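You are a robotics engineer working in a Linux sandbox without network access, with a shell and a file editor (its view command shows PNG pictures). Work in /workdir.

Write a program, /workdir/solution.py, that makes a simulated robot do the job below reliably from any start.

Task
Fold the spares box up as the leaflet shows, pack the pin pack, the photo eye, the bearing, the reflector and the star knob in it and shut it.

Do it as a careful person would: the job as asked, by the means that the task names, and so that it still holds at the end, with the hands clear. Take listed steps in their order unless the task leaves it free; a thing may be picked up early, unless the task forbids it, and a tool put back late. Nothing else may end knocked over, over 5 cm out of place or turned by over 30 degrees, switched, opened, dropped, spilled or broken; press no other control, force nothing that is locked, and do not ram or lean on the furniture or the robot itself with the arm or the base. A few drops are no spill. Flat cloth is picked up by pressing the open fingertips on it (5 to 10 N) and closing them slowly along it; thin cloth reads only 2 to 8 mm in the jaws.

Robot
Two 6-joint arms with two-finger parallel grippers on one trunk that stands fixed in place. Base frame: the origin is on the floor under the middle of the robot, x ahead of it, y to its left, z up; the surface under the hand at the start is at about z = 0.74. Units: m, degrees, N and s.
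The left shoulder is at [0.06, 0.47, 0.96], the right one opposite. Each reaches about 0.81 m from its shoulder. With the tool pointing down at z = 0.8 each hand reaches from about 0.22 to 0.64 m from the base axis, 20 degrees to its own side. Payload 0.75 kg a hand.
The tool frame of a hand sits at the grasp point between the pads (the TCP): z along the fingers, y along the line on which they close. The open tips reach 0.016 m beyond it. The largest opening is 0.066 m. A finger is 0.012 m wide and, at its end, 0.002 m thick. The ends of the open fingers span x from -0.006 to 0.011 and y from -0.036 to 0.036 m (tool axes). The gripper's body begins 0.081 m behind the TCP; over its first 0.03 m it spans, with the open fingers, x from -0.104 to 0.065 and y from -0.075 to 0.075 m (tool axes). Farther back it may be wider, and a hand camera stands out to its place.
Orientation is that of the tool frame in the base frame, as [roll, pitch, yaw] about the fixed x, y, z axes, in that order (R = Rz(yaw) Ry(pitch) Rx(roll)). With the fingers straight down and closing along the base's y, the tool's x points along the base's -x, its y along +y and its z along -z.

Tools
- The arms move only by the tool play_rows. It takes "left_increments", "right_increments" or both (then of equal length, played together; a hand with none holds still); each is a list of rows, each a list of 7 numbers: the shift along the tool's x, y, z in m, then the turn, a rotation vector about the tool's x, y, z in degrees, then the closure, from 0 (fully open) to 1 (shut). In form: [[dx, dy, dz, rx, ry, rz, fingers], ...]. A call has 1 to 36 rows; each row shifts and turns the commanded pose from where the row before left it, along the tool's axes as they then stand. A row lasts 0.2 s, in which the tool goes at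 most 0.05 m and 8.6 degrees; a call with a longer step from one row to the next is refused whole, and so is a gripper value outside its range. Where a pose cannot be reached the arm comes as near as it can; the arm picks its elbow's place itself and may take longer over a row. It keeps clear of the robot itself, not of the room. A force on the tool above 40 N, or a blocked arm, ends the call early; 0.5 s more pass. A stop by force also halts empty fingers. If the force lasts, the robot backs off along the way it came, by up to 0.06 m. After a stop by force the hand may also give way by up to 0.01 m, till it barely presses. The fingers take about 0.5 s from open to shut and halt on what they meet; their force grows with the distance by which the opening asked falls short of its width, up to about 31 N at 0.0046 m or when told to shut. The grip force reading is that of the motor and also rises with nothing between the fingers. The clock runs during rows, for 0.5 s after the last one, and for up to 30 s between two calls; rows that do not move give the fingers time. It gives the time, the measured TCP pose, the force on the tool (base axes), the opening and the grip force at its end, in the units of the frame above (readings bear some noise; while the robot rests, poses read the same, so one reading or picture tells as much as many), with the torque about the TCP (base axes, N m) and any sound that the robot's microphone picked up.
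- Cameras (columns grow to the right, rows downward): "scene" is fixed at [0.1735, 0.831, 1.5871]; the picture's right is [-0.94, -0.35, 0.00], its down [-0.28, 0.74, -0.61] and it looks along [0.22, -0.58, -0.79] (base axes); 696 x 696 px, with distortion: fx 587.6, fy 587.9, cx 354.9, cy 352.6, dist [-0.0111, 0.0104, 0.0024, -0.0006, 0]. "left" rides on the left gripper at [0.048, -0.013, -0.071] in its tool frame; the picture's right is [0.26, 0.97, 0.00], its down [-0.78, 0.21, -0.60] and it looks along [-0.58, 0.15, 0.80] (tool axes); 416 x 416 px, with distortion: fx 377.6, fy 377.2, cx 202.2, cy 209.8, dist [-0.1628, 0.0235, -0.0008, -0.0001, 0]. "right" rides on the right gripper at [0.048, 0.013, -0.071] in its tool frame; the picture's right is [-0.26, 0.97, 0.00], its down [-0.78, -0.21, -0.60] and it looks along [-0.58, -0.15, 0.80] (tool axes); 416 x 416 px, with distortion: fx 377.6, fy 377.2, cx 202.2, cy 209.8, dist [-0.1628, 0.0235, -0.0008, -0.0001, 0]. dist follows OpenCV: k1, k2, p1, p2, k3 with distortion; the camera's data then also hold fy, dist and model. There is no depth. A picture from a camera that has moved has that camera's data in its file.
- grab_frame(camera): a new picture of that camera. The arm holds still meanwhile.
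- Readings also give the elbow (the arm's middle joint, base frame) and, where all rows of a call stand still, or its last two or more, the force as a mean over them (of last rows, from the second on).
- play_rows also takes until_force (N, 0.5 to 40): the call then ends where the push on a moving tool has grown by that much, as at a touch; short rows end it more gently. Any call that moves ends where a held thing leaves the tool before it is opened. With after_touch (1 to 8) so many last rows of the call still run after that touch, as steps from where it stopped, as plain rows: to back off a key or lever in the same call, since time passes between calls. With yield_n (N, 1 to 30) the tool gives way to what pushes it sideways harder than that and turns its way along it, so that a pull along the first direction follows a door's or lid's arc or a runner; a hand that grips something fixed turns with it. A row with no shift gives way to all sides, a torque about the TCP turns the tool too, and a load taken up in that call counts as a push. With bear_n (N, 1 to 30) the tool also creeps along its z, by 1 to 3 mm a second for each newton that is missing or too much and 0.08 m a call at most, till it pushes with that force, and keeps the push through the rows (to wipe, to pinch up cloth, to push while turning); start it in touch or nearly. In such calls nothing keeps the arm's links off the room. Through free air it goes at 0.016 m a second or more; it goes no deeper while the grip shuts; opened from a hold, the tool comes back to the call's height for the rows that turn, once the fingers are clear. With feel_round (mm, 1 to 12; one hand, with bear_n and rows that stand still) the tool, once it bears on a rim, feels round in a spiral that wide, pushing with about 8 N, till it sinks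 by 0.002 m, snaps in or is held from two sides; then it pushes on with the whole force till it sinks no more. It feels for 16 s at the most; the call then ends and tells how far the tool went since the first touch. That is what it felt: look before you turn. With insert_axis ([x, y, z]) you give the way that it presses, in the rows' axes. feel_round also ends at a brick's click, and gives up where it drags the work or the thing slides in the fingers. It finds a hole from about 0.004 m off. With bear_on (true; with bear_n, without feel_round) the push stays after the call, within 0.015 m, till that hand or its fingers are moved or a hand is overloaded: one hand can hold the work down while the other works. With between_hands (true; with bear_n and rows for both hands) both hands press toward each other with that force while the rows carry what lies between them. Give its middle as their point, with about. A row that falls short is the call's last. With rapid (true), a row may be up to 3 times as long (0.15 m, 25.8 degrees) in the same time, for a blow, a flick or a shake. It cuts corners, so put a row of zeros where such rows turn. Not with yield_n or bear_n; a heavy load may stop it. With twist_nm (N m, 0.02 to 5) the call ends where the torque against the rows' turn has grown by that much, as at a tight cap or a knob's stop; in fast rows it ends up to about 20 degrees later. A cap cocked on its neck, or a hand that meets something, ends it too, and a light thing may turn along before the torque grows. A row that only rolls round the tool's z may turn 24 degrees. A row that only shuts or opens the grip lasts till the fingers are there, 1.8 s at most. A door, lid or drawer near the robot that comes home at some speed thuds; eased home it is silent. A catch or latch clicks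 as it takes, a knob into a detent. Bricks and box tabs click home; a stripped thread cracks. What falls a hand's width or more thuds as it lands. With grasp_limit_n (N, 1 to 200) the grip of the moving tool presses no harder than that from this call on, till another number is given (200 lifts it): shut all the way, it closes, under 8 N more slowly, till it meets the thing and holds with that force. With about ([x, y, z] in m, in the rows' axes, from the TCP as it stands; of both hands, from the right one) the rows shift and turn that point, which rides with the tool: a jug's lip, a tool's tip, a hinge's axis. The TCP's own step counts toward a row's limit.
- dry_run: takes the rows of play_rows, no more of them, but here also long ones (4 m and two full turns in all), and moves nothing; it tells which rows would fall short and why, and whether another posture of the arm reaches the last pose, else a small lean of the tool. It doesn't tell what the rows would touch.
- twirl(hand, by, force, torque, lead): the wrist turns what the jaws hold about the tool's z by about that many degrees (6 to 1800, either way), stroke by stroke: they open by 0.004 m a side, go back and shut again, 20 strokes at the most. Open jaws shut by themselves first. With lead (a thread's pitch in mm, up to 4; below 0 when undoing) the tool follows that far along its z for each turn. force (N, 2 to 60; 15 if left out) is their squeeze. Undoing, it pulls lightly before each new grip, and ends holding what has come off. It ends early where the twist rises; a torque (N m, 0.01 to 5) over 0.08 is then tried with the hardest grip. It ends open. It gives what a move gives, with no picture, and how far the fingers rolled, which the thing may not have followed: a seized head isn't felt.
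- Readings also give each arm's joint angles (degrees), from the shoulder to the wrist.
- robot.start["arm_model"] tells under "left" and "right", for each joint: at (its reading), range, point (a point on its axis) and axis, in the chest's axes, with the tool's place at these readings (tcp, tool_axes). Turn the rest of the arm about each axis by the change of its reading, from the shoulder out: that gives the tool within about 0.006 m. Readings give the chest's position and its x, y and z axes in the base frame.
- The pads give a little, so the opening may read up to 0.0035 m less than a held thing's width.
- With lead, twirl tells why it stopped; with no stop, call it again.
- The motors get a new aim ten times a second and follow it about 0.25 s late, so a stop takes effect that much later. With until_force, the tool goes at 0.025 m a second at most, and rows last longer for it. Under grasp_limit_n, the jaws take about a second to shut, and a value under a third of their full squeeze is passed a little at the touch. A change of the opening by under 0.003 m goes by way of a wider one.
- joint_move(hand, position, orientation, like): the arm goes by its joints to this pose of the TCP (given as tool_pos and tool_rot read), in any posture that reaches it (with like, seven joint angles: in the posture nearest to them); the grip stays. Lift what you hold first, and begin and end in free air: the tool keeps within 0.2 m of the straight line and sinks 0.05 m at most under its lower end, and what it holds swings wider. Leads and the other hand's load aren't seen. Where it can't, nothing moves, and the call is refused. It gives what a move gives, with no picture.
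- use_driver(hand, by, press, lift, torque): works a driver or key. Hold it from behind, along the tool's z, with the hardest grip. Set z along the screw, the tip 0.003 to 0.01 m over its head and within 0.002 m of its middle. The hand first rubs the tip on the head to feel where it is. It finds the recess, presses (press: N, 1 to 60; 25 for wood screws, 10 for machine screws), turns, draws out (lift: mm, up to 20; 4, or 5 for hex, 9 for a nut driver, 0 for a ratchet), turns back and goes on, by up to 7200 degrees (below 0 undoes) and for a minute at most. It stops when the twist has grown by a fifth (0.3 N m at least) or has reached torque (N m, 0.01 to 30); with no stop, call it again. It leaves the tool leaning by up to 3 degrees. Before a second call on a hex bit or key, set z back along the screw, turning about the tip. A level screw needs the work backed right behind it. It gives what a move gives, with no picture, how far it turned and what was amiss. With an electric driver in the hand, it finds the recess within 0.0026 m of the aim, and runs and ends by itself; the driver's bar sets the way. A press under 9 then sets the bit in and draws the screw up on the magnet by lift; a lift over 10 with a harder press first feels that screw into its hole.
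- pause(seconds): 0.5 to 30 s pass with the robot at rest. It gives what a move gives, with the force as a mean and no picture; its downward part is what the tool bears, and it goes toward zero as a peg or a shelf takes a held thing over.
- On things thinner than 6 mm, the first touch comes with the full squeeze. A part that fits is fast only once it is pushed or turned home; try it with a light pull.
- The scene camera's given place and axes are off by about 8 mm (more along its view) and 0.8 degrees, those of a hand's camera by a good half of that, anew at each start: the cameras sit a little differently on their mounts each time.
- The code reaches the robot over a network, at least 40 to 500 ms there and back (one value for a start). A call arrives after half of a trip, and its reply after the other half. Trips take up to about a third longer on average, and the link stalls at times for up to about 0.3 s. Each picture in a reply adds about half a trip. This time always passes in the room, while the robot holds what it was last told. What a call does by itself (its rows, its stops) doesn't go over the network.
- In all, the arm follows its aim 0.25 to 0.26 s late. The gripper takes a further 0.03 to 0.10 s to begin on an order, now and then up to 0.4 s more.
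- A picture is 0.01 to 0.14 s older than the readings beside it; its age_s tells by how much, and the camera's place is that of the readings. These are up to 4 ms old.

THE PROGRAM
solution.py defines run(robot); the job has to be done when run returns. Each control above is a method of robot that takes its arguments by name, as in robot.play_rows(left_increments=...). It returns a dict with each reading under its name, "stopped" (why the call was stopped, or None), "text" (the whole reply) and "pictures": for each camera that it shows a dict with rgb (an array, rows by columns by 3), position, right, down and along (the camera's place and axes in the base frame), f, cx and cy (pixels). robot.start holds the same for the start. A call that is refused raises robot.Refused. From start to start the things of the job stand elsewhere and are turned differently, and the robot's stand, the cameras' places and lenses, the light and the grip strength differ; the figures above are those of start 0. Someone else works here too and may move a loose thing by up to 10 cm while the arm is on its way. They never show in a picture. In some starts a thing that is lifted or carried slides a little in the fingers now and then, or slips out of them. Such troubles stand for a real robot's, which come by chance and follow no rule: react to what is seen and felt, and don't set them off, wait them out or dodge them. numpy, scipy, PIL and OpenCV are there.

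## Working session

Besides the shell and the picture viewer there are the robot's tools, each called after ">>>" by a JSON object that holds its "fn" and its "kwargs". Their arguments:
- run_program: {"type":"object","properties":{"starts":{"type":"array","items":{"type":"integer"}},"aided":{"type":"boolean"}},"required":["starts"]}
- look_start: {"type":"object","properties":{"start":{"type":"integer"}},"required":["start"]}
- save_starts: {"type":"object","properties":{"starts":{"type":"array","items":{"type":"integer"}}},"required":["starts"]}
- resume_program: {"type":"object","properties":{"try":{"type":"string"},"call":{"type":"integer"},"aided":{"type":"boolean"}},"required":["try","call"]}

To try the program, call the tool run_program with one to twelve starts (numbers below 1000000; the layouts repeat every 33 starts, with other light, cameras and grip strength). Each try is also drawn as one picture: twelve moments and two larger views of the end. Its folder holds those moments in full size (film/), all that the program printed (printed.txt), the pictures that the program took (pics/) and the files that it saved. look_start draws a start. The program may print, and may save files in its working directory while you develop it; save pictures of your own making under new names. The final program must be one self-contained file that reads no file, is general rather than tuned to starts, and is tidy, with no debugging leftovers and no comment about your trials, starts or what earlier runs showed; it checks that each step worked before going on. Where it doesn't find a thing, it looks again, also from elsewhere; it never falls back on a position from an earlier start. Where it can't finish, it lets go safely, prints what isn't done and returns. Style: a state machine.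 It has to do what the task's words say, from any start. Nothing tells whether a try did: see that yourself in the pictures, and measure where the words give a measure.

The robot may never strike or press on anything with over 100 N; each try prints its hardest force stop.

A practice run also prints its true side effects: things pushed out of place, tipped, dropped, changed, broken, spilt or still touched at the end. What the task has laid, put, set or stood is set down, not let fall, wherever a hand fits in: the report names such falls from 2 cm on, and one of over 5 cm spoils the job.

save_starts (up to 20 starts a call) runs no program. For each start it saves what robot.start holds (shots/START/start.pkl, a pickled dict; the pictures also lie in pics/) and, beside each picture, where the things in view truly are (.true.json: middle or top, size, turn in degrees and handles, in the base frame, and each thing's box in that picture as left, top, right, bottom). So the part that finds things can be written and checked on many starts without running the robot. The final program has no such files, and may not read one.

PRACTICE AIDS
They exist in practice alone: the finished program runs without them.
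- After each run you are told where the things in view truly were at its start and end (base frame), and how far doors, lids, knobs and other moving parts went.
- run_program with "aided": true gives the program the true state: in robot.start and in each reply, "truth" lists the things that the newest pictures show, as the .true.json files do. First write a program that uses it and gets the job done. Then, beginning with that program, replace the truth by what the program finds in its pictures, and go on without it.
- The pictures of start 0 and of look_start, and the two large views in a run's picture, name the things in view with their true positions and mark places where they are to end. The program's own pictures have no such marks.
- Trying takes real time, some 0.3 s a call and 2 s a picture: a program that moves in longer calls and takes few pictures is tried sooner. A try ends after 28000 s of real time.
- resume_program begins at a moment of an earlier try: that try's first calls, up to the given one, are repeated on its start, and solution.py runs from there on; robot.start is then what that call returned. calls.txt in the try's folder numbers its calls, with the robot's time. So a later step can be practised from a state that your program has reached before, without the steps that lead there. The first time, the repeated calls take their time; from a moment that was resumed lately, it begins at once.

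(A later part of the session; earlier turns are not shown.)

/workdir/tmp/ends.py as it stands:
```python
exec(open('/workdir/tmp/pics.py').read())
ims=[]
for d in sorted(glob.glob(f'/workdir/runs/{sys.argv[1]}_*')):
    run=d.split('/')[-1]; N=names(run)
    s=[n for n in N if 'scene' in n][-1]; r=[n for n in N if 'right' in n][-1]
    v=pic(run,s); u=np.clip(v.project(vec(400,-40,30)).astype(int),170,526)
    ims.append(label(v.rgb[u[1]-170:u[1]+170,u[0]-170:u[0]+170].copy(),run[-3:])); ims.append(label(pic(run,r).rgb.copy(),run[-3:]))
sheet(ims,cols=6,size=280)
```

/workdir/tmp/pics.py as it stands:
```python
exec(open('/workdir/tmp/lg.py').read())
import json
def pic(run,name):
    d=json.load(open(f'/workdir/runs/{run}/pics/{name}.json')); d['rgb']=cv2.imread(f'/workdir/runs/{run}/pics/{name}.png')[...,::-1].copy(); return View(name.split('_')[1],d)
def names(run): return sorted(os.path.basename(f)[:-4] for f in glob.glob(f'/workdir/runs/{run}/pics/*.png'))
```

>>> {"fn": "run_program", "kwargs": {"starts": [124,125,126,127,128,129,130,131,132,133,134,135], "aided": false}}

```text
start 124: the program ran to its end; ended at 1206 s after 625 calls; force stops 1, the hardest at 40 N; side effects: none; picture: runs/092_start124/film.png
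truly, at the start (base frame, m): spares box middle [0.329, 0.401, 0.741], turned 3.0 degrees; pin pack middle [0.514, -0.089, 0.751], turned -82.0 degrees; spares box inside top [0.329, 0.403, 0.743], turned 3.0 degrees; photo eye middle [0.438, 0.027, 0.75], turned 6.0 degrees; reflector middle [0.387, 0.165, 0.748], turned 67.0 degrees; star knob middle [0.317, 0.108, 0.752], turned 127.0 degrees; spares box left side middle [0.22, 0.395, 0.741], turned to -0.0 degrees (shut 90.0, open 0.0); spares box front wall middle [0.335, 0.3, 0.741], turned to -0.0 degrees (shut 90.0, open 0.0); spares box left front ear middle [0.226, 0.291, 0.741], turned to -0.0 degrees (shut 90.0, open 0.0); spares box wall top middle [0.336, 0.274, 0.741], turned to -0.0 degrees (shut 90.0, open 0.0); spares box back wall middle [0.324, 0.503, 0.741], turned to -0.0 degrees (shut 90.0, open 0.0); spares box inner wall middle [0.338, 0.248, 0.741], turned to 0.0 degrees (shut 90.0, open 0.0); spares box left back ear middle [0.215, 0.496, 0.741], turned to 0.0 degrees (shut 90.0, open 0.0); spares box right side middle [0.438, 0.407, 0.741], turned to 0.0 degrees (shut 90.0, open 0.0); spares box right front ear middle [0.444, 0.303, 0.741], turned to -0.0 degrees (shut 90.0, open 0.0); spares box right back ear middle [0.432, 0.508, 0.741], turned to 0.0 degrees (shut 90.0, open 0.0)
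truly, at the end (base frame, m): spares box middle [0.393, -0.013, 0.741], turned 0.0 degrees; pin pack middle [0.34, -0.012, 0.754], turned -89.0 degrees; spares box inside top [0.393, -0.011, 0.743], turned 0.0 degrees; photo eye middle [0.379, -0.03, 0.753], turned 87.0 degrees; bearing middle [0.434, -0.045, 0.751], turned 45.0 degrees; reflector middle [0.441, 0.016, 0.751], turned 88.0 degrees; star knob middle [0.389, 0.025, 0.755], turned 90.0 degrees; spares box left back ear middle [0.332, 0.059, 0.764], turned to 98.8 degrees (shut 90.0, open 0.0); spares box left side middle [0.307, -0.013, 0.764], turned to 90.5 degrees (shut 90.0, open 0.0); spares box left lid wing middle [0.313, -0.01, 0.769], turned to 96.1 degrees (shut 90.0, open 0.0); spares box wall top middle [0.393, -0.089, 0.787], turned to 80.6 degrees (shut 90.0, open 0.0); spares box front wall middle [0.393, -0.092, 0.764], turned to 89.4 degrees (shut 90.0, open 0.0); spares box inner wall middle [0.393, -0.085, 0.765], turned to 98.4 degrees (shut 90.0, open 0.0); spares box lid flap middle [0.393, -0.081, 0.767], turned to 87.8 degrees (shut 90.0, open 0.0); spares box back wall middle [0.393, 0.067, 0.764], turned to 88.4 degrees (shut 90.0, open 0.0); spares box lid middle [0.393, -0.007, 0.786], turned to 92.0 degrees (shut 90.0, open 0.0)
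truly, parts that move: spares box left side turns from 90 (shut) to 0 (open) degrees: -0 at the start, -0 to 152.1 on the way, 90.5 at the end; spares box front wall turns from 90 (shut) to 0 (open) degrees: -0 at the start, -0.2 to 89.7 on the way, 89.4 at the end; spares box left front ear turns from 90 (shut) to 0 (open) degrees: -0 at the start, -50.3 to 146.8 on the way, 89.6 at the end; spares box wall top turns from 90 (shut) to 0 (open) degrees: -0 at the start, -0.1 to 97.6 on the way, 80.6 at the end; spares box back wall turns from 90 (shut) to 0 (open) degrees: -0 at the start, -0.4 to 91 on the way, 88.4 at the end; spares box inner wall turns from 90 (shut) to 0 (open) degrees: 0 at the start, 0 to 103.3 on the way, 98.4 at the end; spares box left back ear turns from 90 (shut) to 0 (open) degrees: 0 at the start, -50.2 to 172 on the way, 98.8 at the end; spares box right side turns from 90 (shut) to 0 (open) degrees: 0 at the start, 0 to 149.3 on the way, 89.9 at the end
Trouble while folding up the sides: stopped in row 2 (left hand): the force on the tool passed its limit at 40 N (the readings are from after the stop); the commanded pose is now the measured one
The box is folded, packed and shut.

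start 125: the program ran to its end; ended at 1111 s after 576 calls; force stops 1, the hardest at 40 N; side effects: none; picture: runs/092_start125/film.png
truly, at the start (base frame, m): spares box middle [0.337, 0.229, 0.741], turned -8.0 degrees; pin pack middle [0.302, -0.147, 0.751], turned -178.0 degrees; spares box inside top [0.337, 0.231, 0.743], turned -8.0 degrees; photo eye middle [0.324, -0.074, 0.75], turned 18.0 degrees; bearing middle [0.505, -0.186, 0.748], turned 129.0 degrees; reflector middle [0.485, -0.028, 0.748], turned -95.0 degrees; star knob middle [0.563, -0.111, 0.752], turned 68.0 degrees; spares box front wall middle [0.323, 0.129, 0.741], turned to -0.0 degrees (shut 90.0, open 0.0); spares box wall top middle [0.319, 0.103, 0.741], turned to -0.0 degrees (shut 90.0, open 0.0); spares box inner wall middle [0.316, 0.078, 0.741], turned to 0.0 degrees (shut 90.0, open 0.0); spares box left front ear middle [0.214, 0.141, 0.741], turned to -0.0 degrees (shut 90.0, open 0.0); spares box right front ear middle [0.43, 0.111, 0.741], turned to -0.0 degrees (shut 90.0, open 0.0); spares box left side middle [0.229, 0.244, 0.741], turned to 0.0 degrees (shut 90.0, open 0.0); spares box right side middle [0.445, 0.214, 0.741], turned to 0.0 degrees (shut 90.0, open 0.0); spares box back wall middle [0.351, 0.33, 0.741], turned to -0.0 degrees (shut 90.0, open 0.0); spares box left back ear middle [0.243, 0.345, 0.741], turned to 0.0 degrees (shut 90.0, open 0.0)
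truly, at the end (base frame, m): spares box middle [0.388, -0.005, 0.741], turned -4.0 degrees; spares box wall top middle [0.383, -0.081, 0.787], turned to 79.7 degrees (shut 90.0, open 0.0); spares box front wall middle [0.383, -0.084, 0.764], turned to 89.5 degrees (shut 90.0, open 0.0); spares box inner wall middle [0.383, -0.077, 0.766], turned to 99.2 degrees (shut 90.0, open 0.0); spares box lid flap middle [0.384, -0.073, 0.767], turned to 87.4 degrees (shut 90.0, open 0.0); spares box left side middle [0.302, 0.001, 0.764], turned to 90.6 degrees (shut 90.0, open 0.0); spares box left lid wing middle [0.31, 0.004, 0.769], turned to 100.2 degrees (shut 90.0, open 0.0); spares box lid middle [0.389, 0.002, 0.786], turned to 92.4 degrees (shut 90.0, open 0.0); spares box back wall middle [0.393, 0.075, 0.764], turned to 88.2 degrees (shut 90.0, open 0.0); spares box right back ear middle [0.454, 0.064, 0.764], turned to 97.3 degrees (shut 90.0, open 0.0); spares box right lid wing middle [0.468, -0.006, 0.768], turned to 96.6 degrees (shut 90.0, open 0.0); spares box right side middle [0.474, -0.01, 0.764], turned to 90.0 degrees (shut 90.0, open 0.0)
truly, parts that move: spares box front wall turns from 90 (shut) to 0 (open) degrees: -0 at the start, -0.2 to 90.5 on the way, 89.5 at the end; spares box wall top turns from 90 (shut) to 0 (open) degrees: -0 at the start, -0.1 to 98.1 on the way, 79.7 at the end; spares box inner wall turns from 90 (shut) to 0 (open) degrees: 0 at the start, -0.1 to 109.5 on the way, 99.2 at the end; spares box left front ear turns from 90 (shut) to 0 (open) degrees: -0 at the start, -49.4 to 146.5 on the way, 89.9 at the end; spares box right front ear turns from 90 (shut) to 0 (open) degrees: -0 at the start, -57 to 153.2 on the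 way, 90.8 at the end; spares box left side turns from 90 (shut) to 0 (open) degrees: 0 at the start, 0 to 151.9 on the way, 90.6 at the end; spares box right side turns from 90 (shut) to 0 (open) degrees: 0 at the start, 0 to 154 on the way, 90 at the end; spares box back wall turns from 90 (shut) to 0 (open) degrees: -0 at the start, -0.5 to 91.4 on the way, 88.2 at the end
Trouble while making room for the folded box: the photo eye is not rightly in the fingers
The box is folded, packed and shut.

start 126: the program ran to its end; ended at 1285 s after 630 calls; force stops 1, the hardest at 40 N; side effects: none; picture: runs/092_start126/film.png
truly, at the start (base frame, m): spares box middle [0.402, 0.381, 0.741], turned -30.0 degrees; pin pack middle [0.491, 0.071, 0.751], turned -44.0 degrees; spares box inside top [0.403, 0.382, 0.743], turned -30.0 degrees; photo eye middle [0.347, 0.066, 0.75], turned 173.0 degrees; bearing middle [0.273, 0.136, 0.748], turned 18.0 degrees; reflector middle [0.296, -0.079, 0.748], turned -113.0 degrees; star knob middle [0.617, 0.175, 0.752], turned -72.0 degrees; spares box front wall middle [0.351, 0.293, 0.741], turned to -0.0 degrees (shut 90.0, open 0.0); spares box wall top middle [0.338, 0.27, 0.741], turned to -0.0 degrees (shut 90.0, open 0.0); spares box inner wall middle [0.325, 0.248, 0.741], turned to 0.0 degrees (shut 90.0, open 0.0); spares box left front ear middle [0.256, 0.345, 0.741], turned to -0.0 degrees (shut 90.0, open 0.0); spares box right front ear middle [0.444, 0.236, 0.741], turned to -0.0 degrees (shut 90.0, open 0.0); spares box left side middle [0.308, 0.436, 0.741], turned to 0.0 degrees (shut 90.0, open 0.0); spares box right side middle [0.497, 0.326, 0.741], turned to 0.0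 degrees (shut 90.0, open 0.0); spares box back wall middle [0.454, 0.469, 0.741], turned to -0.0 degrees (shut 90.0, open 0.0); spares box left back ear middle [0.359, 0.523, 0.741], turned to 0.0 degrees (shut 90.0, open 0.0)
truly, at the end (base frame, m): spares box middle [0.397, -0.001, 0.741], turned 2.0 degrees; pin pack middle [0.342, -0.021, 0.754], turned -94.0 degrees; spares box inside top [0.397, 0.001, 0.743], turned 2.0 degrees; photo eye middle [0.379, -0.042, 0.753], turned -109.0 degrees; bearing middle [0.434, -0.05, 0.751], turned -13.0 degrees; reflector middle [0.45, -0.007, 0.751], turned -105.0 degrees; star knob middle [0.402, 0.0, 0.755], turned -92.0 degrees; spares box left lid wing middle [0.309, 0.182, 0.794], turned to 90.2 degrees (shut 90.0, open 0.0); spares box lid flap middle [0.389, 0.258, 0.828], turned to 57.6 degrees (shut 90.0, open 0.0); spares box wall top middle [0.399, -0.077, 0.787], turned to 78.7 degrees (shut 90.0, open 0.0); spares box lid middle [0.391, 0.19, 0.778], turned to 21.6 degrees (shut 90.0, open 0.0); spares box left back ear middle [0.333, 0.068, 0.764], turned to 100.8 degrees (shut 90.0, open 0.0); spares box front wall middle [0.399, -0.08, 0.764], turned to 89.5 degrees (shut 90.0, open 0.0); spares box inner wall middle [0.399, -0.073, 0.766], turned to 100.2 degrees (shut 90.0, open 0.0); spares box left side middle [0.31, -0.003, 0.764], turned to 90.9 degrees (shut 90.0, open 0.0); spares box back wall middle [0.393, 0.101, 0.743], turned to 4.5 degrees (shut 90.0, open 0.0)
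truly, parts that move: spares box front wall turns from 90 (shut) to 0 (open) degrees: -0 at the start, -0.2 to 90.5 on the way, 89.5 at the end; spares box wall top turns from 90 (shut) to 0 (open) degrees: -0 at the start, -0.1 to 91.8 on the way, 78.7 at the end; spares box inner wall turns from 90 (shut) to 0 (open) degrees: 0 at the start, -0.1 to 109.6 on the way, 100.2 at the end; spares box left front ear turns from 90 (shut) to 0 (open) degrees: -0 at the start, -48.5 to 142.4 on the way, 89.6 at the end; spares box right front ear turns from 90 (shut) to 0 (open) degrees: -0 at the start, -60.1 to 149.3 on the way, 89.6 at the end; spares box left side turns from 90 (shut) to 0 (open) degrees: 0 at the start, 0 to 151.6 on the way, 90.9 at the end; spares box right side turns from 90 (shut) to 0 (open) degrees: 0 at the start, 0 to 155.1 on the way, 90.8 at the end; spares box back wall turns from 90 (shut) to 0 (open) degrees: -0 at the start, -0.2 to 91.5 on the way, 4.5 at the end
Trouble while packing the parts: the box is not as it was
Trouble while packing the parts: the box is not as it was
Trouble while shutting the lid: stopped in row 2 (right hand): the force on the tool passed its limit at 40 N (the readings are from after the stop); the commanded pose is now the measured one
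Trouble while shutting the lid: stopped in row 5 (left hand): the held thing left the tool; the commanded pose is now the measured one
Trouble while shutting the lid: the box is not as it was
Trouble while shutting the lid: the box is not as it was
Trouble while shutting the lid: the box is not as it was
Not done: shutting the lid.

start 127: the program ran to its end; ended at 1202 s after 557 calls; force stops 0; side effects: none; picture: runs/092_start127/film.png
truly, at the start (base frame, m): spares box middle [0.353, 0.171, 0.741], turned 12.0 degrees; pin pack middle [0.604, -0.255, 0.751], turned 31.0 degrees; spares box inside top [0.353, 0.173, 0.743], turned 12.0 degrees; photo eye middle [0.325, -0.156, 0.75], turned -74.0 degrees; bearing middle [0.278, -0.279, 0.748], turned -25.0 degrees; reflector middle [0.362, -0.074, 0.748], turned -174.0 degrees; star knob middle [0.448, -0.054, 0.752], turned -40.0 degrees; spares box right side middle [0.46, 0.195, 0.741], turned to 0.0 degrees (shut 90.0, open 0.0); spares box front wall middle [0.375, 0.072, 0.741], turned to -0.0 degrees (shut 90.0, open 0.0); spares box back wall middle [0.331, 0.271, 0.741], turned to -0.0 degrees (shut 90.0, open 0.0); spares box wall top middle [0.38, 0.047, 0.741], turned to -0.0 degrees (shut 90.0, open 0.0); spares box right front ear middle [0.482, 0.093, 0.741], turned to -0.0 degrees (shut 90.0, open 0.0); spares box left side middle [0.246, 0.148, 0.741], turned to 0.0 degrees (shut 90.0, open 0.0); spares box right back ear middle [0.438, 0.293, 0.741], turned to 0.0 degrees (shut 90.0, open 0.0); spares box inner wall middle [0.386, 0.022, 0.741], turned to 0.0 degrees (shut 90.0, open 0.0); spares box left front ear middle [0.269, 0.046, 0.741], turned to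 -0.0 degrees (shut 90.0, open 0.0)
truly, at the end (base frame, m): spares box middle [0.38, -0.011, 0.741], turned 3.0 degrees; spares box left side middle [0.294, -0.015, 0.764], turned to 90.4 degrees (shut 90.0, open 0.0); spares box left lid wing middle [0.299, -0.011, 0.767], turned to 93.8 degrees (shut 90.0, open 0.0); spares box wall top middle [0.384, -0.087, 0.787], turned to 80.3 degrees (shut 90.0, open 0.0); spares box back wall middle [0.376, 0.068, 0.764], turned to 88.6 degrees (shut 90.0, open 0.0); spares box front wall middle [0.384, -0.091, 0.764], turned to 89.4 degrees (shut 90.0, open 0.0); spares box lid flap middle [0.383, -0.079, 0.763], turned to 86.5 degrees (shut 90.0, open 0.0); spares box right back ear middle [0.438, 0.063, 0.764], turned to 99.2 degrees (shut 90.0, open 0.0); spares box lid middle [0.38, -0.005, 0.784], turned to 93.4 degrees (shut 90.0, open 0.0)
truly, parts that move: spares box right side turns from 90 (shut) to 0 (open) degrees: 0 at the start, 0 to 149.9 on the way, 89.9 at the end; spares box front wall turns from 90 (shut) to 0 (open) degrees: -0 at the start, -0.2 to 90 on the way, 89.4 at the end; spares box back wall turns from 90 (shut) to 0 (open) degrees: -0 at the start, -0.2 to 91 on the way, 88.6 at the end; spares box wall top turns from 90 (shut) to 0 (open) degrees: -0 at the start, -0.1 to 98 on the way, 80.3 at the end; spares box right front ear turns from 90 (shut) to 0 (open) degrees: -0 at the start, -33.8 to 154.3 on the way, 89.6 at the end; spares box left side turns from 90 (shut) to 0 (open) degrees: 0 at the start, 0 to 150.1 on the way, 90.4 at the end; spares box right back ear turns from 90 (shut) to 0 (open) degrees: 0 at the start, -34.4 to 172 on the way, 99.2 at the end; spares box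 inner wall turns from 90 (shut) to 0 (open) degrees: 0 at the start, 0 to 109.3 on the way, 98.7 at the end
The box is folded, packed and shut.

start 128: the program ran to its end; ended at 1436 s after 751 calls; force stops 2, the hardest at 48 N; side effects: none; picture: runs/092_start128/film.png
truly, at the start (base frame, m): spares box middle [0.501, 0.313, 0.741], turned -14.0 degrees; pin pack middle [0.498, -0.214, 0.751], turned 128.0 degrees; spares box inside top [0.502, 0.314, 0.743], turned -14.0 degrees; photo eye middle [0.456, 0.074, 0.75], turned -180.0 degrees; bearing middle [0.332, -0.05, 0.748], turned -59.0 degrees; reflector middle [0.576, -0.175, 0.748], turned 94.0 degrees; star knob middle [0.41, -0.079, 0.752], turned 136.0 degrees; spares box left front ear middle [0.37, 0.238, 0.741], turned to -0.0 degrees (shut 90.0, open 0.0); spares box wall top middle [0.47, 0.189, 0.741], turned to -0.0 degrees (shut 90.0, open 0.0); spares box inner wall middle [0.464, 0.164, 0.741], turned to 0.0 degrees (shut 90.0, open 0.0); spares box front wall middle [0.477, 0.214, 0.741], turned to -0.0 degrees (shut 90.0, open 0.0); spares box left side middle [0.396, 0.339, 0.741], turned to 0.0 degrees (shut 90.0, open 0.0); spares box right front ear middle [0.582, 0.185, 0.741], turned to -0.0 degrees (shut 90.0, open 0.0); spares box left back ear middle [0.42, 0.437, 0.741], turned to 0.0 degrees (shut 90.0, open 0.0); spares box right side middle [0.607, 0.286, 0.741], turned to 0.0 degrees (shut 90.0, open 0.0); spares box back wall middle [0.526, 0.411, 0.741], turned to -0.0 degrees (shut 90.0, open 0.0)
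truly, at the end (base frame, m): spares box middle [0.4, -0.033, 0.741], turned 3.0 degrees; pin pack middle [0.344, -0.035, 0.754], turned -83.0 degrees; spares box inside top [0.4, -0.031, 0.743], turned 3.0 degrees; photo eye middle [0.389, -0.051, 0.753], turned 88.0 degrees; bearing middle [0.443, -0.059, 0.751], turned -53.0 degrees; reflector middle [0.447, -0.004, 0.751], turned 91.0 degrees; star knob middle [0.391, 0.009, 0.755], turned 151.0 degrees; spares box wall top middle [0.403, -0.109, 0.787], turned to 80.3 degrees (shut 90.0, open 0.0); spares box left side middle [0.314, -0.037, 0.764], turned to 91.0 degrees (shut 90.0, open 0.0); spares box left lid wing middle [0.32, -0.032, 0.767], turned to 97.6 degrees (shut 90.0, open 0.0); spares box front wall middle [0.403, -0.112, 0.764], turned to 89.4 degrees (shut 90.0, open 0.0); spares box inner wall middle [0.403, -0.105, 0.765], turned to 98.7 degrees (shut 90.0, open 0.0); spares box lid flap middle [0.403, -0.101, 0.764], turned to 86.6 degrees (shut 90.0, open 0.0); spares box lid middle [0.4, -0.027, 0.784], turned to 93.3 degrees (shut 90.0, open 0.0); spares box right front ear middle [0.461, -0.106, 0.764], turned to 89.6 degrees (shut 90.0, open 0.0); spares box back wall middle [0.396, 0.047, 0.764], turned to 88.4 degrees (shut 90.0, open 0.0)
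truly, parts that move: spares box left front ear turns from 90 (shut) to 0 (open) degrees: -0 at the start, -60.8 to 144.5 on the way, 89.6 at the end; spares box wall top turns from 90 (shut) to 0 (open) degrees: -0 at the start, -0.1 to 97.3 on the way, 80.3 at the end; spares box inner wall turns from 90 (shut) to 0 (open) degrees: 0 at the start, -0.1 to 109.6 on the way, 98.7 at the end; spares box front wall turns from 90 (shut) to 0 (open) degrees: -0 at the start, -0.2 to 90 on the way, 89.4 at the end; spares box left side turns from 90 (shut) to 0 (open) degrees: 0 at the start, 0 to 155.2 on the way, 91 at the end; spares box right front ear turns from 90 (shut) to 0 (open) degrees: -0 at the start, -54.4 to 153 on the way, 89.6 at the end; spares box left back ear turns from 90 (shut) to 0 (open) degrees: 0 at the start, -60.8 to 172 on the way, 100.7 at the end; spares box right side turns from 90 (shut) to 0 (open) degrees: 0 at the start, 0 to 153.5 on the way, 89.9 at the end
Trouble while folding up the sides: the left hand cannot reach [504. 342.  12.]
Trouble while folding up the sides: the left hand cannot reach [505. 342.  12.]
Trouble while folding up the sides: the left hand cannot reach [505. 342.  12.]
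Trouble while folding up the sides: the left hand cannot reach [504. 342.  12.]
Trouble while folding up the sides: the left hand cannot reach [500. 313.  12.]
Trouble while folding up the sides: the left hand cannot reach [504. 343.  12.]
Trouble while folding up the sides: the left hand cannot reach [500. 313.  12.]
Trouble while folding up the sides: the left hand cannot reach [500. 313.  12.]
Trouble while folding up the sides: the left hand cannot reach [500. 314.  12.]
Trouble while folding up the sides: the left hand cannot reach [500. 315.  12.]
Trouble while folding up the sides: the left hand cannot reach [499. 315.  12.]
Trouble while folding up the sides: the left hand cannot reach [500. 314.  12.]
Trouble while folding up the sides: the left hand cannot reach [499. 314.  12.]
Trouble while making room for the folded box: the photo eye is not rightly in the fingers
Trouble while making room for the folded box: the photo eye is not rightly in the fingers
The box is folded, packed and shut.

start 129: the program ran to its end; ended at 1368 s after 655 calls; force stops 0; side effects: none; picture: runs/092_start129/film.png
truly, at the start (base frame, m): spares box middle [0.333, 0.295, 0.741], turned 10.0 degrees; pin pack middle [0.345, 0.014, 0.751], turned -2.0 degrees; spares box inside top [0.333, 0.297, 0.743], turned 10.0 degrees; photo eye middle [0.539, -0.107, 0.75], turned -170.0 degrees; bearing middle [0.399, -0.058, 0.748], turned -165.0 degrees; reflector middle [0.534, 0.07, 0.748], turned 23.0 degrees; star knob middle [0.477, -0.042, 0.752], turned -144.0 degrees; pierced side plate middle [0.5, -0.74, 0.825], turned 0.0 degrees; inert cartridge middle [0.379, -0.685, 0.754], turned 3.0 degrees; inert cartridge middle [0.345, -0.685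, 0.754], turned 3.0 degrees; inert cartridge middle [0.413, -0.685, 0.754], turned 3.0 degrees; inert cartridge middle [0.311, -0.685, 0.754], turned 3.0 degrees; grooved rubber pad middle [0.345, -0.685, 0.745], turned -90.0 degrees; pierced side plate middle [0.55, -0.74, 0.825], turned 0.0 degrees; inert cartridge middle [0.277, -0.685, 0.754], turned 3.0 degrees; slotted plate stand middle [0.525, -0.74, 0.754], turned -90.0 degrees
truly, at the end (base frame, m): spares box middle [0.394, 0.0, 0.741], turned 5.0 degrees; inert cartridge middle [0.277, -0.685, 0.754], turned 3.0 degrees
truly, parts that move: spares box lid flap turns from 90 (shut) to 0 (open) degrees: 0 at the start, 0 to 118.3 on the way, 88.2 at the end; spares box lid turns from 90 (shut) to 0 (open) degrees: -0 at the start, -0.3 to 91.6 on the way, 91.6 at the end; spares box right lid wing turns from 90 (shut) to 0 (open) degrees: 0 at the start, 0 to 165.9 on the way, 97.3 at the end; spares box left lid wing turns from 90 (shut) to 0 (open) degrees: 0 at the start, 0 to 166.7 on the way, 97.6 at the end; spares box back wall turns from 90 (shut) to 0 (open) degrees: -0 at the start, -0.5 to 91 on the way, 88.3 at the end; spares box right back ear turns from 90 (shut) to 0 (open) degrees: 0 at the start, -39.3 to 172 on the way, 100.4 at the end; spares box left back ear turns from 90 (shut) to 0 (open) degrees: 0 at the start, -49.9 to 172 on the way, 98.1 at the end; spares box right side turns from 90 (shut) to 0 (open) degrees: 0 at the start, 0 to 149.4 on the way, 89.9 at the end
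Trouble while packing the parts: stopped in row 3 (right hand): the held thing left the tool; the commanded pose is now the measured one
The box is folded, packed and shut.

start 130: the program ran to its end; ended at 1130 s after 547 calls; force stops 0; side effects: none; picture: runs/092_start130/film.png
truly, at the start (base frame, m): spares box middle [0.409, 0.27, 0.741], turned -12.0 degrees; pin pack middle [0.464, -0.107, 0.751], turned 67.0 degrees; spares box inside top [0.41, 0.272, 0.743], turned -12.0 degrees; photo eye middle [0.319, -0.023, 0.75], turned 149.0 degrees; bearing middle [0.56, -0.153, 0.748], turned -94.0 degrees; reflector middle [0.452, 0.03, 0.748], turned 21.0 degrees; star knob middle [0.312, 0.052, 0.752], turned 5.0 degrees; spares box back wall middle [0.431, 0.37, 0.741], turned to -0.0 degrees (shut 90.0, open 0.0); spares box right side middle [0.516, 0.247, 0.741], turned to 0.0 degrees (shut 90.0, open 0.0); spares box front wall middle [0.387, 0.171, 0.741], turned to -0.0 degrees (shut 90.0, open 0.0); spares box left side middle [0.303, 0.294, 0.741], turned to 0.0 degrees (shut 90.0, open 0.0); spares box right back ear middle [0.538, 0.345, 0.741], turned to 0.0 degrees (shut 90.0, open 0.0); spares box wall top middle [0.382, 0.145, 0.741], turned to -0.0 degrees (shut 90.0, open 0.0); spares box left back ear middle [0.325, 0.392, 0.741], turned to 0.0 degrees (shut 90.0, open 0.0); spares box right front ear middle [0.493, 0.145, 0.741], turned to -0.0 degrees (shut 90.0, open 0.0); spares box left front ear middle [0.28, 0.192, 0.741], turned to -0.0 degrees (shut 90.0, open 0.0)
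truly, at the end (base frame, m): spares box middle [0.388, -0.01, 0.741], turned 6.0 degrees; inert cartridge middle [0.395, -0.785, 0.754], turned 3.0 degrees; inert cartridge middle [0.429, -0.785, 0.754], turned 3.0 degrees; grooved rubber pad middle [0.395, -0.785, 0.745], turned -90.0 degrees; spares box wall top middle [0.395, -0.086, 0.787], turned to 80.0 degrees (shut 90.0, open 0.0); spares box front wall middle [0.396, -0.089, 0.764], turned to 89.5 degrees (shut 90.0, open 0.0); spares box inner wall middle [0.395, -0.082, 0.766], turned to 98.9 degrees (shut 90.0, open 0.0)
truly, parts that move: spares box back wall turns from 90 (shut) to 0 (open) degrees: -0 at the start, -0.7 to 91 on the way, 88.5 at the end; spares box right side turns from 90 (shut) to 0 (open) degrees: 0 at the start, 0 to 152.6 on the way, 89.9 at the end; spares box front wall turns from 90 (shut) to 0 (open) degrees: -0 at the start, -0.2 to 90 on the way, 89.5 at the end; spares box left side turns from 90 (shut) to 0 (open) degrees: 0 at the start, 0 to 155.8 on the way, 90.8 at the end; spares box right back ear turns from 90 (shut) to 0 (open) degrees: 0 at the start, -44.3 to 172 on the way, 98.5 at the end; spares box wall top turns from 90 (shut) to 0 (open) degrees: -0 at the start, -0.1 to 97.9 on the way, 80 at the end; spares box left back ear turns from 90 (shut) to 0 (open) degrees: 0 at the start, -62.5 to 172 on the way, 99.6 at the end; spares box right front ear turns from 90 (shut) to 0 (open) degrees: -0 at the start, -43.8 to 153.8 on the way, 89.6 at the end
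Trouble while packing the parts: stopped in row 8 (right hand): the held thing left the tool; the commanded pose is now the measured one
The box is folded, packed and shut.

start 131: the program ran to its end; ended at 1179 s after 560 calls; force stops 0; side effects: none; picture: runs/092_start131/film.png
truly, at the start (base frame, m): spares box middle [0.408, 0.334, 0.741], turned -16.0 degrees; pin pack middle [0.487, 0.109, 0.751], turned 100.0 degrees; spares box inside top [0.408, 0.336, 0.743], turned -16.0 degrees; photo eye middle [0.512, 0.015, 0.75], turned 27.0 degrees; bearing middle [0.316, -0.085, 0.748], turned -97.0 degrees; reflector middle [0.491, -0.163, 0.748], turned 175.0 degrees; star knob middle [0.392, -0.018, 0.752], turned -2.0 degrees; spares box front wall middle [0.38, 0.237, 0.741], turned to -0.0 degrees (shut 90.0, open 0.0); spares box wall top middle [0.373, 0.212, 0.741], turned to -0.0 degrees (shut 90.0, open 0.0); spares box inner wall middle [0.366, 0.187, 0.741], turned to 0.0 degrees (shut 90.0, open 0.0); spares box left front ear middle [0.274, 0.264, 0.741], turned to -0.0 degrees (shut 90.0, open 0.0); spares box left side middle [0.303, 0.364, 0.741], turned to 0.0 degrees (shut 90.0, open 0.0); spares box right front ear middle [0.484, 0.205, 0.741], turned to -0.0 degrees (shut 90.0, open 0.0); spares box right side middle [0.513, 0.305, 0.741], turned to 0.0 degrees (shut 90.0, open 0.0); spares box back wall middle [0.435, 0.432, 0.741], turned to -0.0 degrees (shut 90.0, open 0.0); spares box left back ear middle [0.33, 0.461, 0.741], turned to 0.0 degrees (shut 90.0, open 0.0)
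truly, at the end (base frame, m): spares box middle [0.37, -0.005, 0.741], turned 4.0 degrees; pin pack middle [0.319, -0.009, 0.754], turned 93.0 degrees; spares box inside top [0.37, -0.003, 0.743], turned 4.0 degrees; photo eye middle [0.359, -0.023, 0.753], turned 89.0 degrees; bearing middle [0.412, -0.037, 0.751], turned -89.0 degrees; star knob middle [0.368, 0.03, 0.755], turned 38.0 degrees; spares box left front ear middle [0.317, -0.084, 0.764], turned to 89.6 degrees (shut 90.0, open 0.0); spares box wall top middle [0.375, -0.08, 0.787], turned to 80.0 degrees (shut 90.0, open 0.0); spares box front wall middle [0.375, -0.084, 0.764], turned to 89.5 degrees (shut 90.0, open 0.0); spares box inner wall middle [0.374, -0.077, 0.766], turned to 99.0 degrees (shut 90.0, open 0.0); spares box lid flap middle [0.374, -0.073, 0.765], turned to 87.1 degrees (shut 90.0, open 0.0); spares box left side middle [0.284, -0.01, 0.764], turned to 90.9 degrees (shut 90.0, open 0.0); spares box left lid wing middle [0.289, -0.006, 0.768], turned to 94.6 degrees (shut 90.0, open 0.0); spares box left back ear middle [0.305, 0.063, 0.764], turned to 99.2 degrees (shut 90.0, open 0.0); spares box lid middle [0.37, 0.002, 0.785], turned to 92.8 degrees (shut 90.0, open 0.0); spares box back wall middle [0.365, 0.075, 0.764], turned to 88.4 degrees (shut 90.0, open 0.0)
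truly, parts that move: spares box front wall turns from 90 (shut) to 0 (open) degrees: -0 at the start, -0.2 to 89.9 on the way, 89.5 at the end; spares box wall top turns from 90 (shut) to 0 (open) degrees: -0 at the start, -0.1 to 97.4 on the way, 80 at the end; spares box inner wall turns from 90 (shut) to 0 (open) degrees: 0 at the start, -0.1 to 109 on the way, 99 at the end; spares box left front ear turns from 90 (shut) to 0 (open) degrees: -0 at the start, -40.2 to 149.1 on the way, 89.6 at the end; spares box left side turns from 90 (shut) to 0 (open) degrees: 0 at the start, 0 to 151.5 on the way, 90.9 at the end; spares box right front ear turns from 90 (shut) to 0 (open) degrees: -0 at the start, -67.6 to 150.5 on the way, 89.9 at the end; spares box right side turns from 90 (shut) to 0 (open) degrees: 0 at the start, 0 to 157.2 on the way, 89.9 at the end; spares box back wall turns from 90 (shut) to 0 (open) degrees: -0 at the start, -0.2 to 91 on the way, 88.4 at the end
The box is folded, packed and shut.

start 132: the program ran to its end; ended at 1204 s after 580 calls; force stops 3, the hardest at 40 N; side effects: none; picture: runs/092_start132/film.png
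truly, at the start (base frame, m): spares box middle [0.439, 0.421, 0.741], turned -176.0 degrees; pin pack middle [0.587, -0.02, 0.751], turned 88.0 degrees; spares box inside top [0.439, 0.419, 0.743], turned -176.0 degrees; photo eye middle [0.301, 0.008, 0.75], turned 129.0 degrees; bearing middle [0.299, -0.185, 0.748], turned -128.0 degrees; reflector middle [0.555, 0.072, 0.748], turned -17.0 degrees; star knob middle [0.346, 0.077, 0.752], turned -86.0 degrees; spares box right back ear middle [0.336, 0.314, 0.741], turned to 0.0 degrees (shut 90.0, open 0.0); spares box back wall middle [0.445, 0.32, 0.741], turned to -0.0 degrees (shut 90.0, open 0.0); spares box right lid wing middle [0.352, 0.214, 0.741], turned to 0.0 degrees (shut 90.0, open 0.0); spares box right side middle [0.33, 0.414, 0.741], turned to 0.0 degrees (shut 90.0, open 0.0); spares box lid middle [0.451, 0.223, 0.741], turned to 0.0 degrees (shut 90.0, open 0.0); spares box lid flap middle [0.457, 0.131, 0.741], turned to 0.0 degrees (shut 90.0, open 0.0); spares box left back ear middle [0.554, 0.327, 0.741], turned to 0.0 degrees (shut 90.0, open 0.0); spares box left lid wing middle [0.55, 0.226, 0.741], turned to 0.0 degrees (shut 90.0, open 0.0); spares box right front ear middle [0.324, 0.519, 0.741], turned to -0.0 degrees (shut 90.0, open 0.0)
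truly, at the end (base frame, m): spares box middle [0.383, -0.008, 0.741], turned 1.0 degrees; pin pack middle [0.331, -0.005, 0.754], turned 91.0 degrees; spares box inside top [0.383, -0.006, 0.743], turned 1.0 degrees; photo eye middle [0.375, -0.021, 0.753], turned 86.0 degrees; bearing middle [0.425, -0.035, 0.751], turned -146.0 degrees; reflector middle [0.43, 0.021, 0.751], turned -89.0 degrees; star knob middle [0.38, 0.033, 0.755], turned -57.0 degrees; spares box wall top middle [0.385, -0.084, 0.787], turned to 80.6 degrees (shut 90.0, open 0.0); spares box front wall middle [0.385, -0.087, 0.764], turned to 89.4 degrees (shut 90.0, open 0.0); spares box inner wall middle [0.384, -0.08, 0.765], turned to 98.4 degrees (shut 90.0, open 0.0); spares box left side middle [0.297, -0.009, 0.764], turned to 90.1 degrees (shut 90.0, open 0.0); spares box left lid wing middle [0.303, -0.005, 0.767], turned to 97.7 degrees (shut 90.0, open 0.0); spares box lid middle [0.383, -0.001, 0.784], turned to 93.5 degrees (shut 90.0, open 0.0); spares box left back ear middle [0.321, 0.063, 0.764], turned to 98.7 degrees (shut 90.0, open 0.0); spares box right front ear middle [0.442, -0.082, 0.764], turned to 89.6 degrees (shut 90.0, open 0.0); spares box back wall middle [0.382, 0.072, 0.764], turned to 88.5 degrees (shut 90.0, open 0.0)
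truly, parts that move: spares box right back ear turns from 90 (shut) to 0 (open) degrees: 0 at the start, -67.7 to 172 on the way, 98.5 at the end; spares box back wall turns from 90 (shut) to 0 (open) degrees: -0 at the start, -0.4 to 91 on the way, 88.5 at the end; spares box right lid wing turns from 90 (shut) to 0 (open) degrees: 0 at the start, 0 to 167.1 on the way, 98 at the end; spares box right side turns from 90 (shut) to 0 (open) degrees: 0 at the start, 0 to 157.4 on the way, 89.9 at the end; spares box lid turns from 90 (shut) to 0 (open) degrees: 0 at the start, -0.5 to 93.5 on the way, 93.5 at the end; spares box lid flap turns from 90 (shut) to 0 (open) degrees: 0 at the start, 0 to 117.2 on the way, 86.5 at the end; spares box left back ear turns from 90 (shut) to 0 (open) degrees: 0 at the start, -30.4 to 172 on the way, 98.7 at the end; spares box left lid wing turns from 90 (shut) to 0 (open) degrees: 0 at the start, 0 to 166.8 on the way, 97.7 at the end
Trouble while folding up the sides: stopped in row 2 (left hand): the force on the tool passed its limit at 40 N (the readings are from after the stop); the commanded pose is now the measured one
Trouble while making room for the folded box: stopped in row 3 (right hand): the held thing left the tool; the commanded pose is now the measured one
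The box is folded, packed and shut.

start 133: the program ran to its end; ended at 1579 s after 756 calls; force stops 3, the hardest at 48 N; side effects: none; picture: runs/092_start133/film.png
truly, at the start (base frame, m): spares box middle [0.429, 0.36, 0.741], turned 48.0 degrees; pin pack middle [0.542, -0.042, 0.751], turned -145.0 degrees; spares box inside top [0.428, 0.361, 0.743], turned 48.0 degrees; photo eye middle [0.369, 0.0, 0.75], turned -64.0 degrees; bearing middle [0.393, 0.09, 0.748], turned 26.0 degrees; reflector middle [0.55, 0.062, 0.748], turned -120.0 degrees; star knob middle [0.269, 0.086, 0.752], turned 146.0 degrees; spares box back wall middle [0.354, 0.428, 0.741], turned to -0.0 degrees (shut 90.0, open 0.0); spares box right back ear middle [0.428, 0.508, 0.741], turned to 0.0 degrees (shut 90.0, open 0.0); spares box right side middle [0.503, 0.44, 0.741], turned to 0.0 degrees (shut 90.0, open 0.0); spares box lid middle [0.283, 0.493, 0.741], turned to -0.0 degrees (shut 90.0, open 0.0); spares box left back ear middle [0.281, 0.347, 0.741], turned to 0.0 degrees (shut 90.0, open 0.0); spares box left side middle [0.356, 0.279, 0.741], turned to 0.0 degrees (shut 90.0, open 0.0); spares box right lid wing middle [0.347, 0.568, 0.741], turned to 0.0 degrees (shut 90.0, open 0.0); spares box front wall middle [0.504, 0.291, 0.741], turned to -0.0 degrees (shut 90.0, open 0.0); spares box left lid wing middle [0.214, 0.422, 0.741], turned to 0.0 degrees (shut 90.0, open 0.0)
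truly, at the end (base frame, m): spares box middle [0.38, -0.002, 0.741], turned 0.0 degrees; pin pack middle [0.325, -0.008, 0.754], turned -86.0 degrees; spares box inside top [0.38, 0.0, 0.743], turned 0.0 degrees; photo eye middle [0.368, -0.028, 0.753], turned -94.0 degrees; bearing middle [0.42, -0.034, 0.751], turned 51.0 degrees; reflector middle [0.426, 0.02, 0.751], turned -89.0 degrees; star knob middle [0.374, 0.034, 0.755], turned 124.0 degrees; inert cartridge middle [0.311, -0.585, 0.754], turned 3.0 degrees; inert cartridge middle [0.277, -0.585, 0.754], turned 3.0 degrees; inert cartridge middle [0.345, -0.585, 0.754], turned 3.0 degrees; grooved rubber pad middle [0.345, -0.585, 0.745], turned -90.0 degrees; inert cartridge middle [0.379, -0.585, 0.754], turned 3.0 degrees; inert cartridge middle [0.413, -0.585, 0.754], turned 3.0 degrees; pierced side plate middle [0.5, -0.64, 0.825], turned 0.0 degrees; short wooden tray middle [0.345, -0.76, 0.751], turned -90.0 degrees; pierced side plate middle [0.55, -0.64, 0.825], turned 0.0 degrees
truly, parts that move: spares box back wall turns from 90 (shut) to 0 (open) degrees: -0 at the start, -0.3 to 91 on the way, 88.4 at the end; spares box right back ear turns from 90 (shut) to 0 (open) degrees: 0 at the start, -59.5 to 172 on the way, 98.2 at the end; spares box right side turns from 90 (shut) to 0 (open) degrees: 0 at the start, 0 to 154.8 on the way, 88.9 at the end; spares box lid turns from 90 (shut) to 0 (open) degrees: -0 at the start, -0.3 to 92.6 on the way, 92.6 at the end; spares box left back ear turns from 90 (shut) to 0 (open) degrees: 0 at the start, -44.4 to 172 on the way, 99.1 at the end; spares box left side turns from 90 (shut) to 0 (open) degrees: 0 at the start, 0 to 150.5 on the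 way, 90.7 at the end; spares box right lid wing turns from 90 (shut) to 0 (open) degrees: 0 at the start, 0 to 167.2 on the way, 98.4 at the end; spares box front wall turns from 90 (shut) to 0 (open) degrees: -0 at the start, -0.2 to 89.9 on the way, 89.4 at the end
Trouble while folding in the front ears: there is no way to move the reflector
Trouble while packing the parts: the star knob has slipped
The box is folded, packed and shut.

start 134: the program ran to its end; ended at 1152 s after 561 calls; force stops 1, the hardest at 53 N; side effects: none; picture: runs/092_start134/film.png
truly, at the start (base frame, m): spares box middle [0.368, 0.387, 0.741], turned -2.0 degrees; pin pack middle [0.563, -0.045, 0.751], turned 57.0 degrees; spares box inside top [0.368, 0.388, 0.743], turned -2.0 degrees; photo eye middle [0.362, -0.099, 0.75], turned 10.0 degrees; bearing middle [0.375, 0.086, 0.748], turned 12.0 degrees; reflector middle [0.52, 0.165, 0.748], turned 10.0 degrees; star knob middle [0.475, 0.027, 0.752], turned 130.0 degrees; spares box front wall middle [0.364, 0.285, 0.741], turned to -0.0 degrees (shut 90.0, open 0.0); spares box left front ear middle [0.255, 0.286, 0.741], turned to -0.0 degrees (shut 90.0, open 0.0); spares box wall top middle [0.363, 0.259, 0.741], turned to -0.0 degrees (shut 90.0, open 0.0); spares box left side middle [0.259, 0.391, 0.741], turned to -0.0 degrees (shut 90.0, open 0.0); spares box inner wall middle [0.362, 0.234, 0.741], turned to 0.0 degrees (shut 90.0, open 0.0); spares box right front ear middle [0.473, 0.279, 0.741], turned to -0.0 degrees (shut 90.0, open 0.0); spares box right side middle [0.477, 0.383, 0.741], turned to 0.0 degrees (shut 90.0, open 0.0); spares box left back ear middle [0.263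, 0.492, 0.741], turned to 0.0 degrees (shut 90.0, open 0.0); spares box back wall middle [0.371, 0.488, 0.741], turned to -0.0 degrees (shut 90.0, open 0.0)
truly, at the end (base frame, m): spares box middle [0.382, -0.021, 0.741], turned -3.0 degrees; pin pack middle [0.332, -0.022, 0.754], turned 89.0 degrees; spares box inside top [0.382, -0.019, 0.743], turned -3.0 degrees; photo eye middle [0.37, -0.037, 0.753], turned 80.0 degrees; bearing middle [0.421, -0.052, 0.751], turned 42.0 degrees; reflector middle [0.434, 0.004, 0.751], turned -94.0 degrees; spares box wall top middle [0.379, -0.097, 0.787], turned to 79.7 degrees (shut 90.0, open 0.0); spares box front wall middle [0.378, -0.1, 0.764], turned to 89.5 degrees (shut 90.0, open 0.0); spares box inner wall middle [0.379, -0.093, 0.766], turned to 99.2 degrees (shut 90.0, open 0.0); spares box left side middle [0.296, -0.017, 0.764], turned to 90.8 degrees (shut 90.0, open 0.0); spares box left lid wing middle [0.302, -0.013, 0.766], turned to 96.2 degrees (shut 90.0, open 0.0); spares box right front ear middle [0.437, -0.1, 0.764], turned to 89.6 degrees (shut 90.0, open 0.0); spares box lid middle [0.382, -0.015, 0.783], turned to 94.3 degrees (shut 90.0, open 0.0); spares box left back ear middle [0.325, 0.054, 0.764], turned to 97.4 degrees (shut 90.0, open 0.0); spares box back wall middle [0.386, 0.059, 0.764], turned to 88.3 degrees (shut 90.0, open 0.0); spares box right lid wing middle [0.462, -0.021, 0.766], turned to 98.5 degrees (shut 90.0, open 0.0)
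truly, parts that move: spares box front wall turns from 90 (shut) to 0 (open) degrees: -0 at the start, -0.2 to 90.5 on the way, 89.5 at the end; spares box left front ear turns from 90 (shut) to 0 (open) degrees: -0 at the start, -60.8 to 154.9 on the way, 89.6 at the end; spares box wall top turns from 90 (shut) to 0 (open) degrees: -0 at the start, -0.1 to 97.6 on the way, 79.7 at the end; spares box left side turns from 90 (shut) to 0 (open) degrees: -0 at the start, -0 to 155.3 on the way, 90.8 at the end; spares box inner wall turns from 90 (shut) to 0 (open) degrees: 0 at the start, 0 to 110.3 on the way, 99.2 at the end; spares box right front ear turns from 90 (shut) to 0 (open) degrees: -0 at the start, -35.8 to 150.3 on the way, 89.6 at the end; spares box right side turns from 90 (shut) to 0 (open) degrees: 0 at the start, 0 to 150.3 on the way, 89.8 at the end; spares box left back ear turns from 90 (shut) to 0 (open) degrees: 0 at the start, -60.7 to 172 on the way, 97.4 at the end
Trouble while packing the parts: stopped in row 3 (right hand): the held thing left the tool; the commanded pose is now the measured one
The box is folded, packed and shut.

start 135: the program ran to its end; ended at 1065 s after 548 calls; force stops 0; side effects: none; picture: runs/092_start135/film.png
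truly, at the start (base frame, m): spares box middle [0.397, 0.281, 0.741], turned -20.0 degrees; pin pack middle [0.423, -0.139, 0.751], turned -86.0 degrees; spares box inside top [0.398, 0.283, 0.743], turned -20.0 degrees; photo eye middle [0.506, -0.061, 0.75], turned -136.0 degrees; bearing middle [0.578, -0.204, 0.748], turned 11.0 degrees; reflector middle [0.572, 0.019, 0.748], turned -24.0 degrees; star knob middle [0.427, 0.003, 0.752], turned -128.0 degrees; spares box front wall middle [0.362, 0.186, 0.741], turned to -0.0 degrees (shut 90.0, open 0.0); spares box wall top middle [0.354, 0.161, 0.741], turned to -0.0 degrees (shut 90.0, open 0.0); spares box inner wall middle [0.345, 0.138, 0.741], turned to 0.0 degrees (shut 90.0, open 0.0); spares box left front ear middle [0.259, 0.221, 0.741], turned to -0.0 degrees (shut 90.0, open 0.0); spares box right front ear middle [0.464, 0.146, 0.741], turned to -0.0 degrees (shut 90.0, open 0.0); spares box left side middle [0.295, 0.319, 0.741], turned to 0.0 degrees (shut 90.0, open 0.0); spares box right side middle [0.5, 0.244, 0.741], turned to 0.0 degrees (shut 90.0, open 0.0); spares box back wall middle [0.432, 0.377, 0.741], turned to -0.0 degrees (shut 90.0, open 0.0); spares box left back ear middle [0.33, 0.414, 0.741], turned to 0.0 degrees (shut 90.0, open 0.0)
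truly, at the end (base frame, m): spares box middle [0.387, -0.006, 0.741], turned 2.0 degrees; pin pack middle [0.335, -0.003, 0.754], turned -89.0 degrees; spares box inside top [0.387, -0.004, 0.743], turned 2.0 degrees; photo eye middle [0.377, -0.035, 0.753], turned -94.0 degrees; bearing middle [0.429, -0.036, 0.751], turned 47.0 degrees; reflector middle [0.437, 0.025, 0.751], turned -87.0 degrees; star knob middle [0.385, 0.032, 0.755], turned -88.0 degrees; inert cartridge middle [0.327, -0.735, 0.754], turned 3.0 degrees; inert cartridge middle [0.361, -0.735, 0.754], turned 3.0 degrees; inert cartridge middle [0.395, -0.735, 0.754], turned 3.0 degrees; inert cartridge middle [0.429, -0.735, 0.754], turned 3.0 degrees; grooved rubber pad middle [0.395, -0.735, 0.745], turned -90.0 degrees; pierced side plate middle [0.55, -0.79, 0.825], turned 0.0 degrees; spares box wall top middle [0.39, -0.082, 0.787], turned to 79.8 degrees (shut 90.0, open 0.0); spares box front wall middle [0.39, -0.085, 0.764], turned to 89.5 degrees (shut 90.0, open 0.0)
truly, parts that move: spares box front wall turns from 90 (shut) to 0 (open) degrees: -0 at the start, -0.2 to 90 on the way, 89.5 at the end; spares box wall top turns from 90 (shut) to 0 (open) degrees: -0 at the start, -0.1 to 96.9 on the way, 79.8 at the end; spares box inner wall turns from 90 (shut) to 0 (open) degrees: 0 at the start, 0 to 109.3 on the way, 99.1 at the end; spares box left front ear turns from 90 (shut) to 0 (open) degrees: -0 at the start, -42 to 145 on the way, 89.6 at the end; spares box right front ear turns from 90 (shut) to 0 (open) degrees: -0 at the start, -32.7 to 153 on the way, 89.6 at the end; spares box left side turns from 90 (shut) to 0 (open) degrees: 0 at the start, 0 to 149.9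 on the way, 90.6 at the end; spares box right side turns from 90 (shut) to 0 (open) degrees: 0 at the start, 0 to 149.5 on the way, 88.6 at the end; spares box back wall turns from 90 (shut) to 0 (open) degrees: -0 at the start, -0.4 to 91 on the way, 88.6 at the end
Trouble while packing the parts: the bearing is not rightly in the fingers
The box is folded, packed and shut.
```

```bash
cd /workdir && cp -r lib lib_092 && cmp solution.py runs/092_start124/solution.py && python tmp/ends.py 092; tail -5 runs/092_start126/calls.txt; ls runs/092_start126/pics | grep png | tail -75 | tr '\n' ' '; cat tmp/d4.py
```

```text
626 1276.3 s grab_frame
627 1276.5 s grab_frame
628 1278.8 s play_rows
629 1280.6 s play_rows
630 1285.2 s play_rows
406_left.png 407_scene.png 409_left.png 417_left.png 418_scene.png 420_left.png 422_left.png 432_left.png 433_scene.png 435_left.png 442_left.png 443_scene.png 446_right.png 447_scene.png 451_left.png 455_left.png 456_scene.png 463_scene.png 464_right.png 468_left.png 474_left.png 475_scene.png 482_left.png 485_right.png 491_right.png 492_scene.png 499_right.png 501_right.png 507_right.png 508_scene.png 515_right.png 517_right.png 523_right.png 524_scene.png 531_right.png 535_left.png 536_scene.png 541_left.png 542_scene.png 547_scene.png 550_left.png 551_scene.png 556_scene.png 559_left.png 560_scene.png 565_left.png 566_scene.png 568_left.png 574_left.png 575_scene.png 582_left.png 585_right.png 586_scene.png 593_right.png 594_scene.png 609_scene.png 612_left.png 613_scene.png 621_scene.png 623_left.png 624_scene.png 628_scene.png 630_left.png 631_scene.png 635_scene.png 637_left.png 638_scene.png 643_left.png 644_scene.png 648_scene.png 650_right.png 652_right.png 654_right.png 659_right.png 660_scene.png exec(open('/workdir/tmp/pics.py').read())
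run,lo,hi=sys.argv[1],int(sys.argv[2]),int(sys.argv[3]); N=[n for n in names(run) if lo<=int(n[:3])<=hi]
print(N); ims=[]
for n in N:
    v=pic(run,n); im=v.rgb
    if v.camera=='scene': u=np.clip(v.project(vec(390,-40,30)).astype(int),110,586); im=im[u[1]-110:u[1]+110,u[0]-110:u[0]+110]
    ims.append(label(im.copy(),n))
sheet(ims,cols=4,size=400)
```

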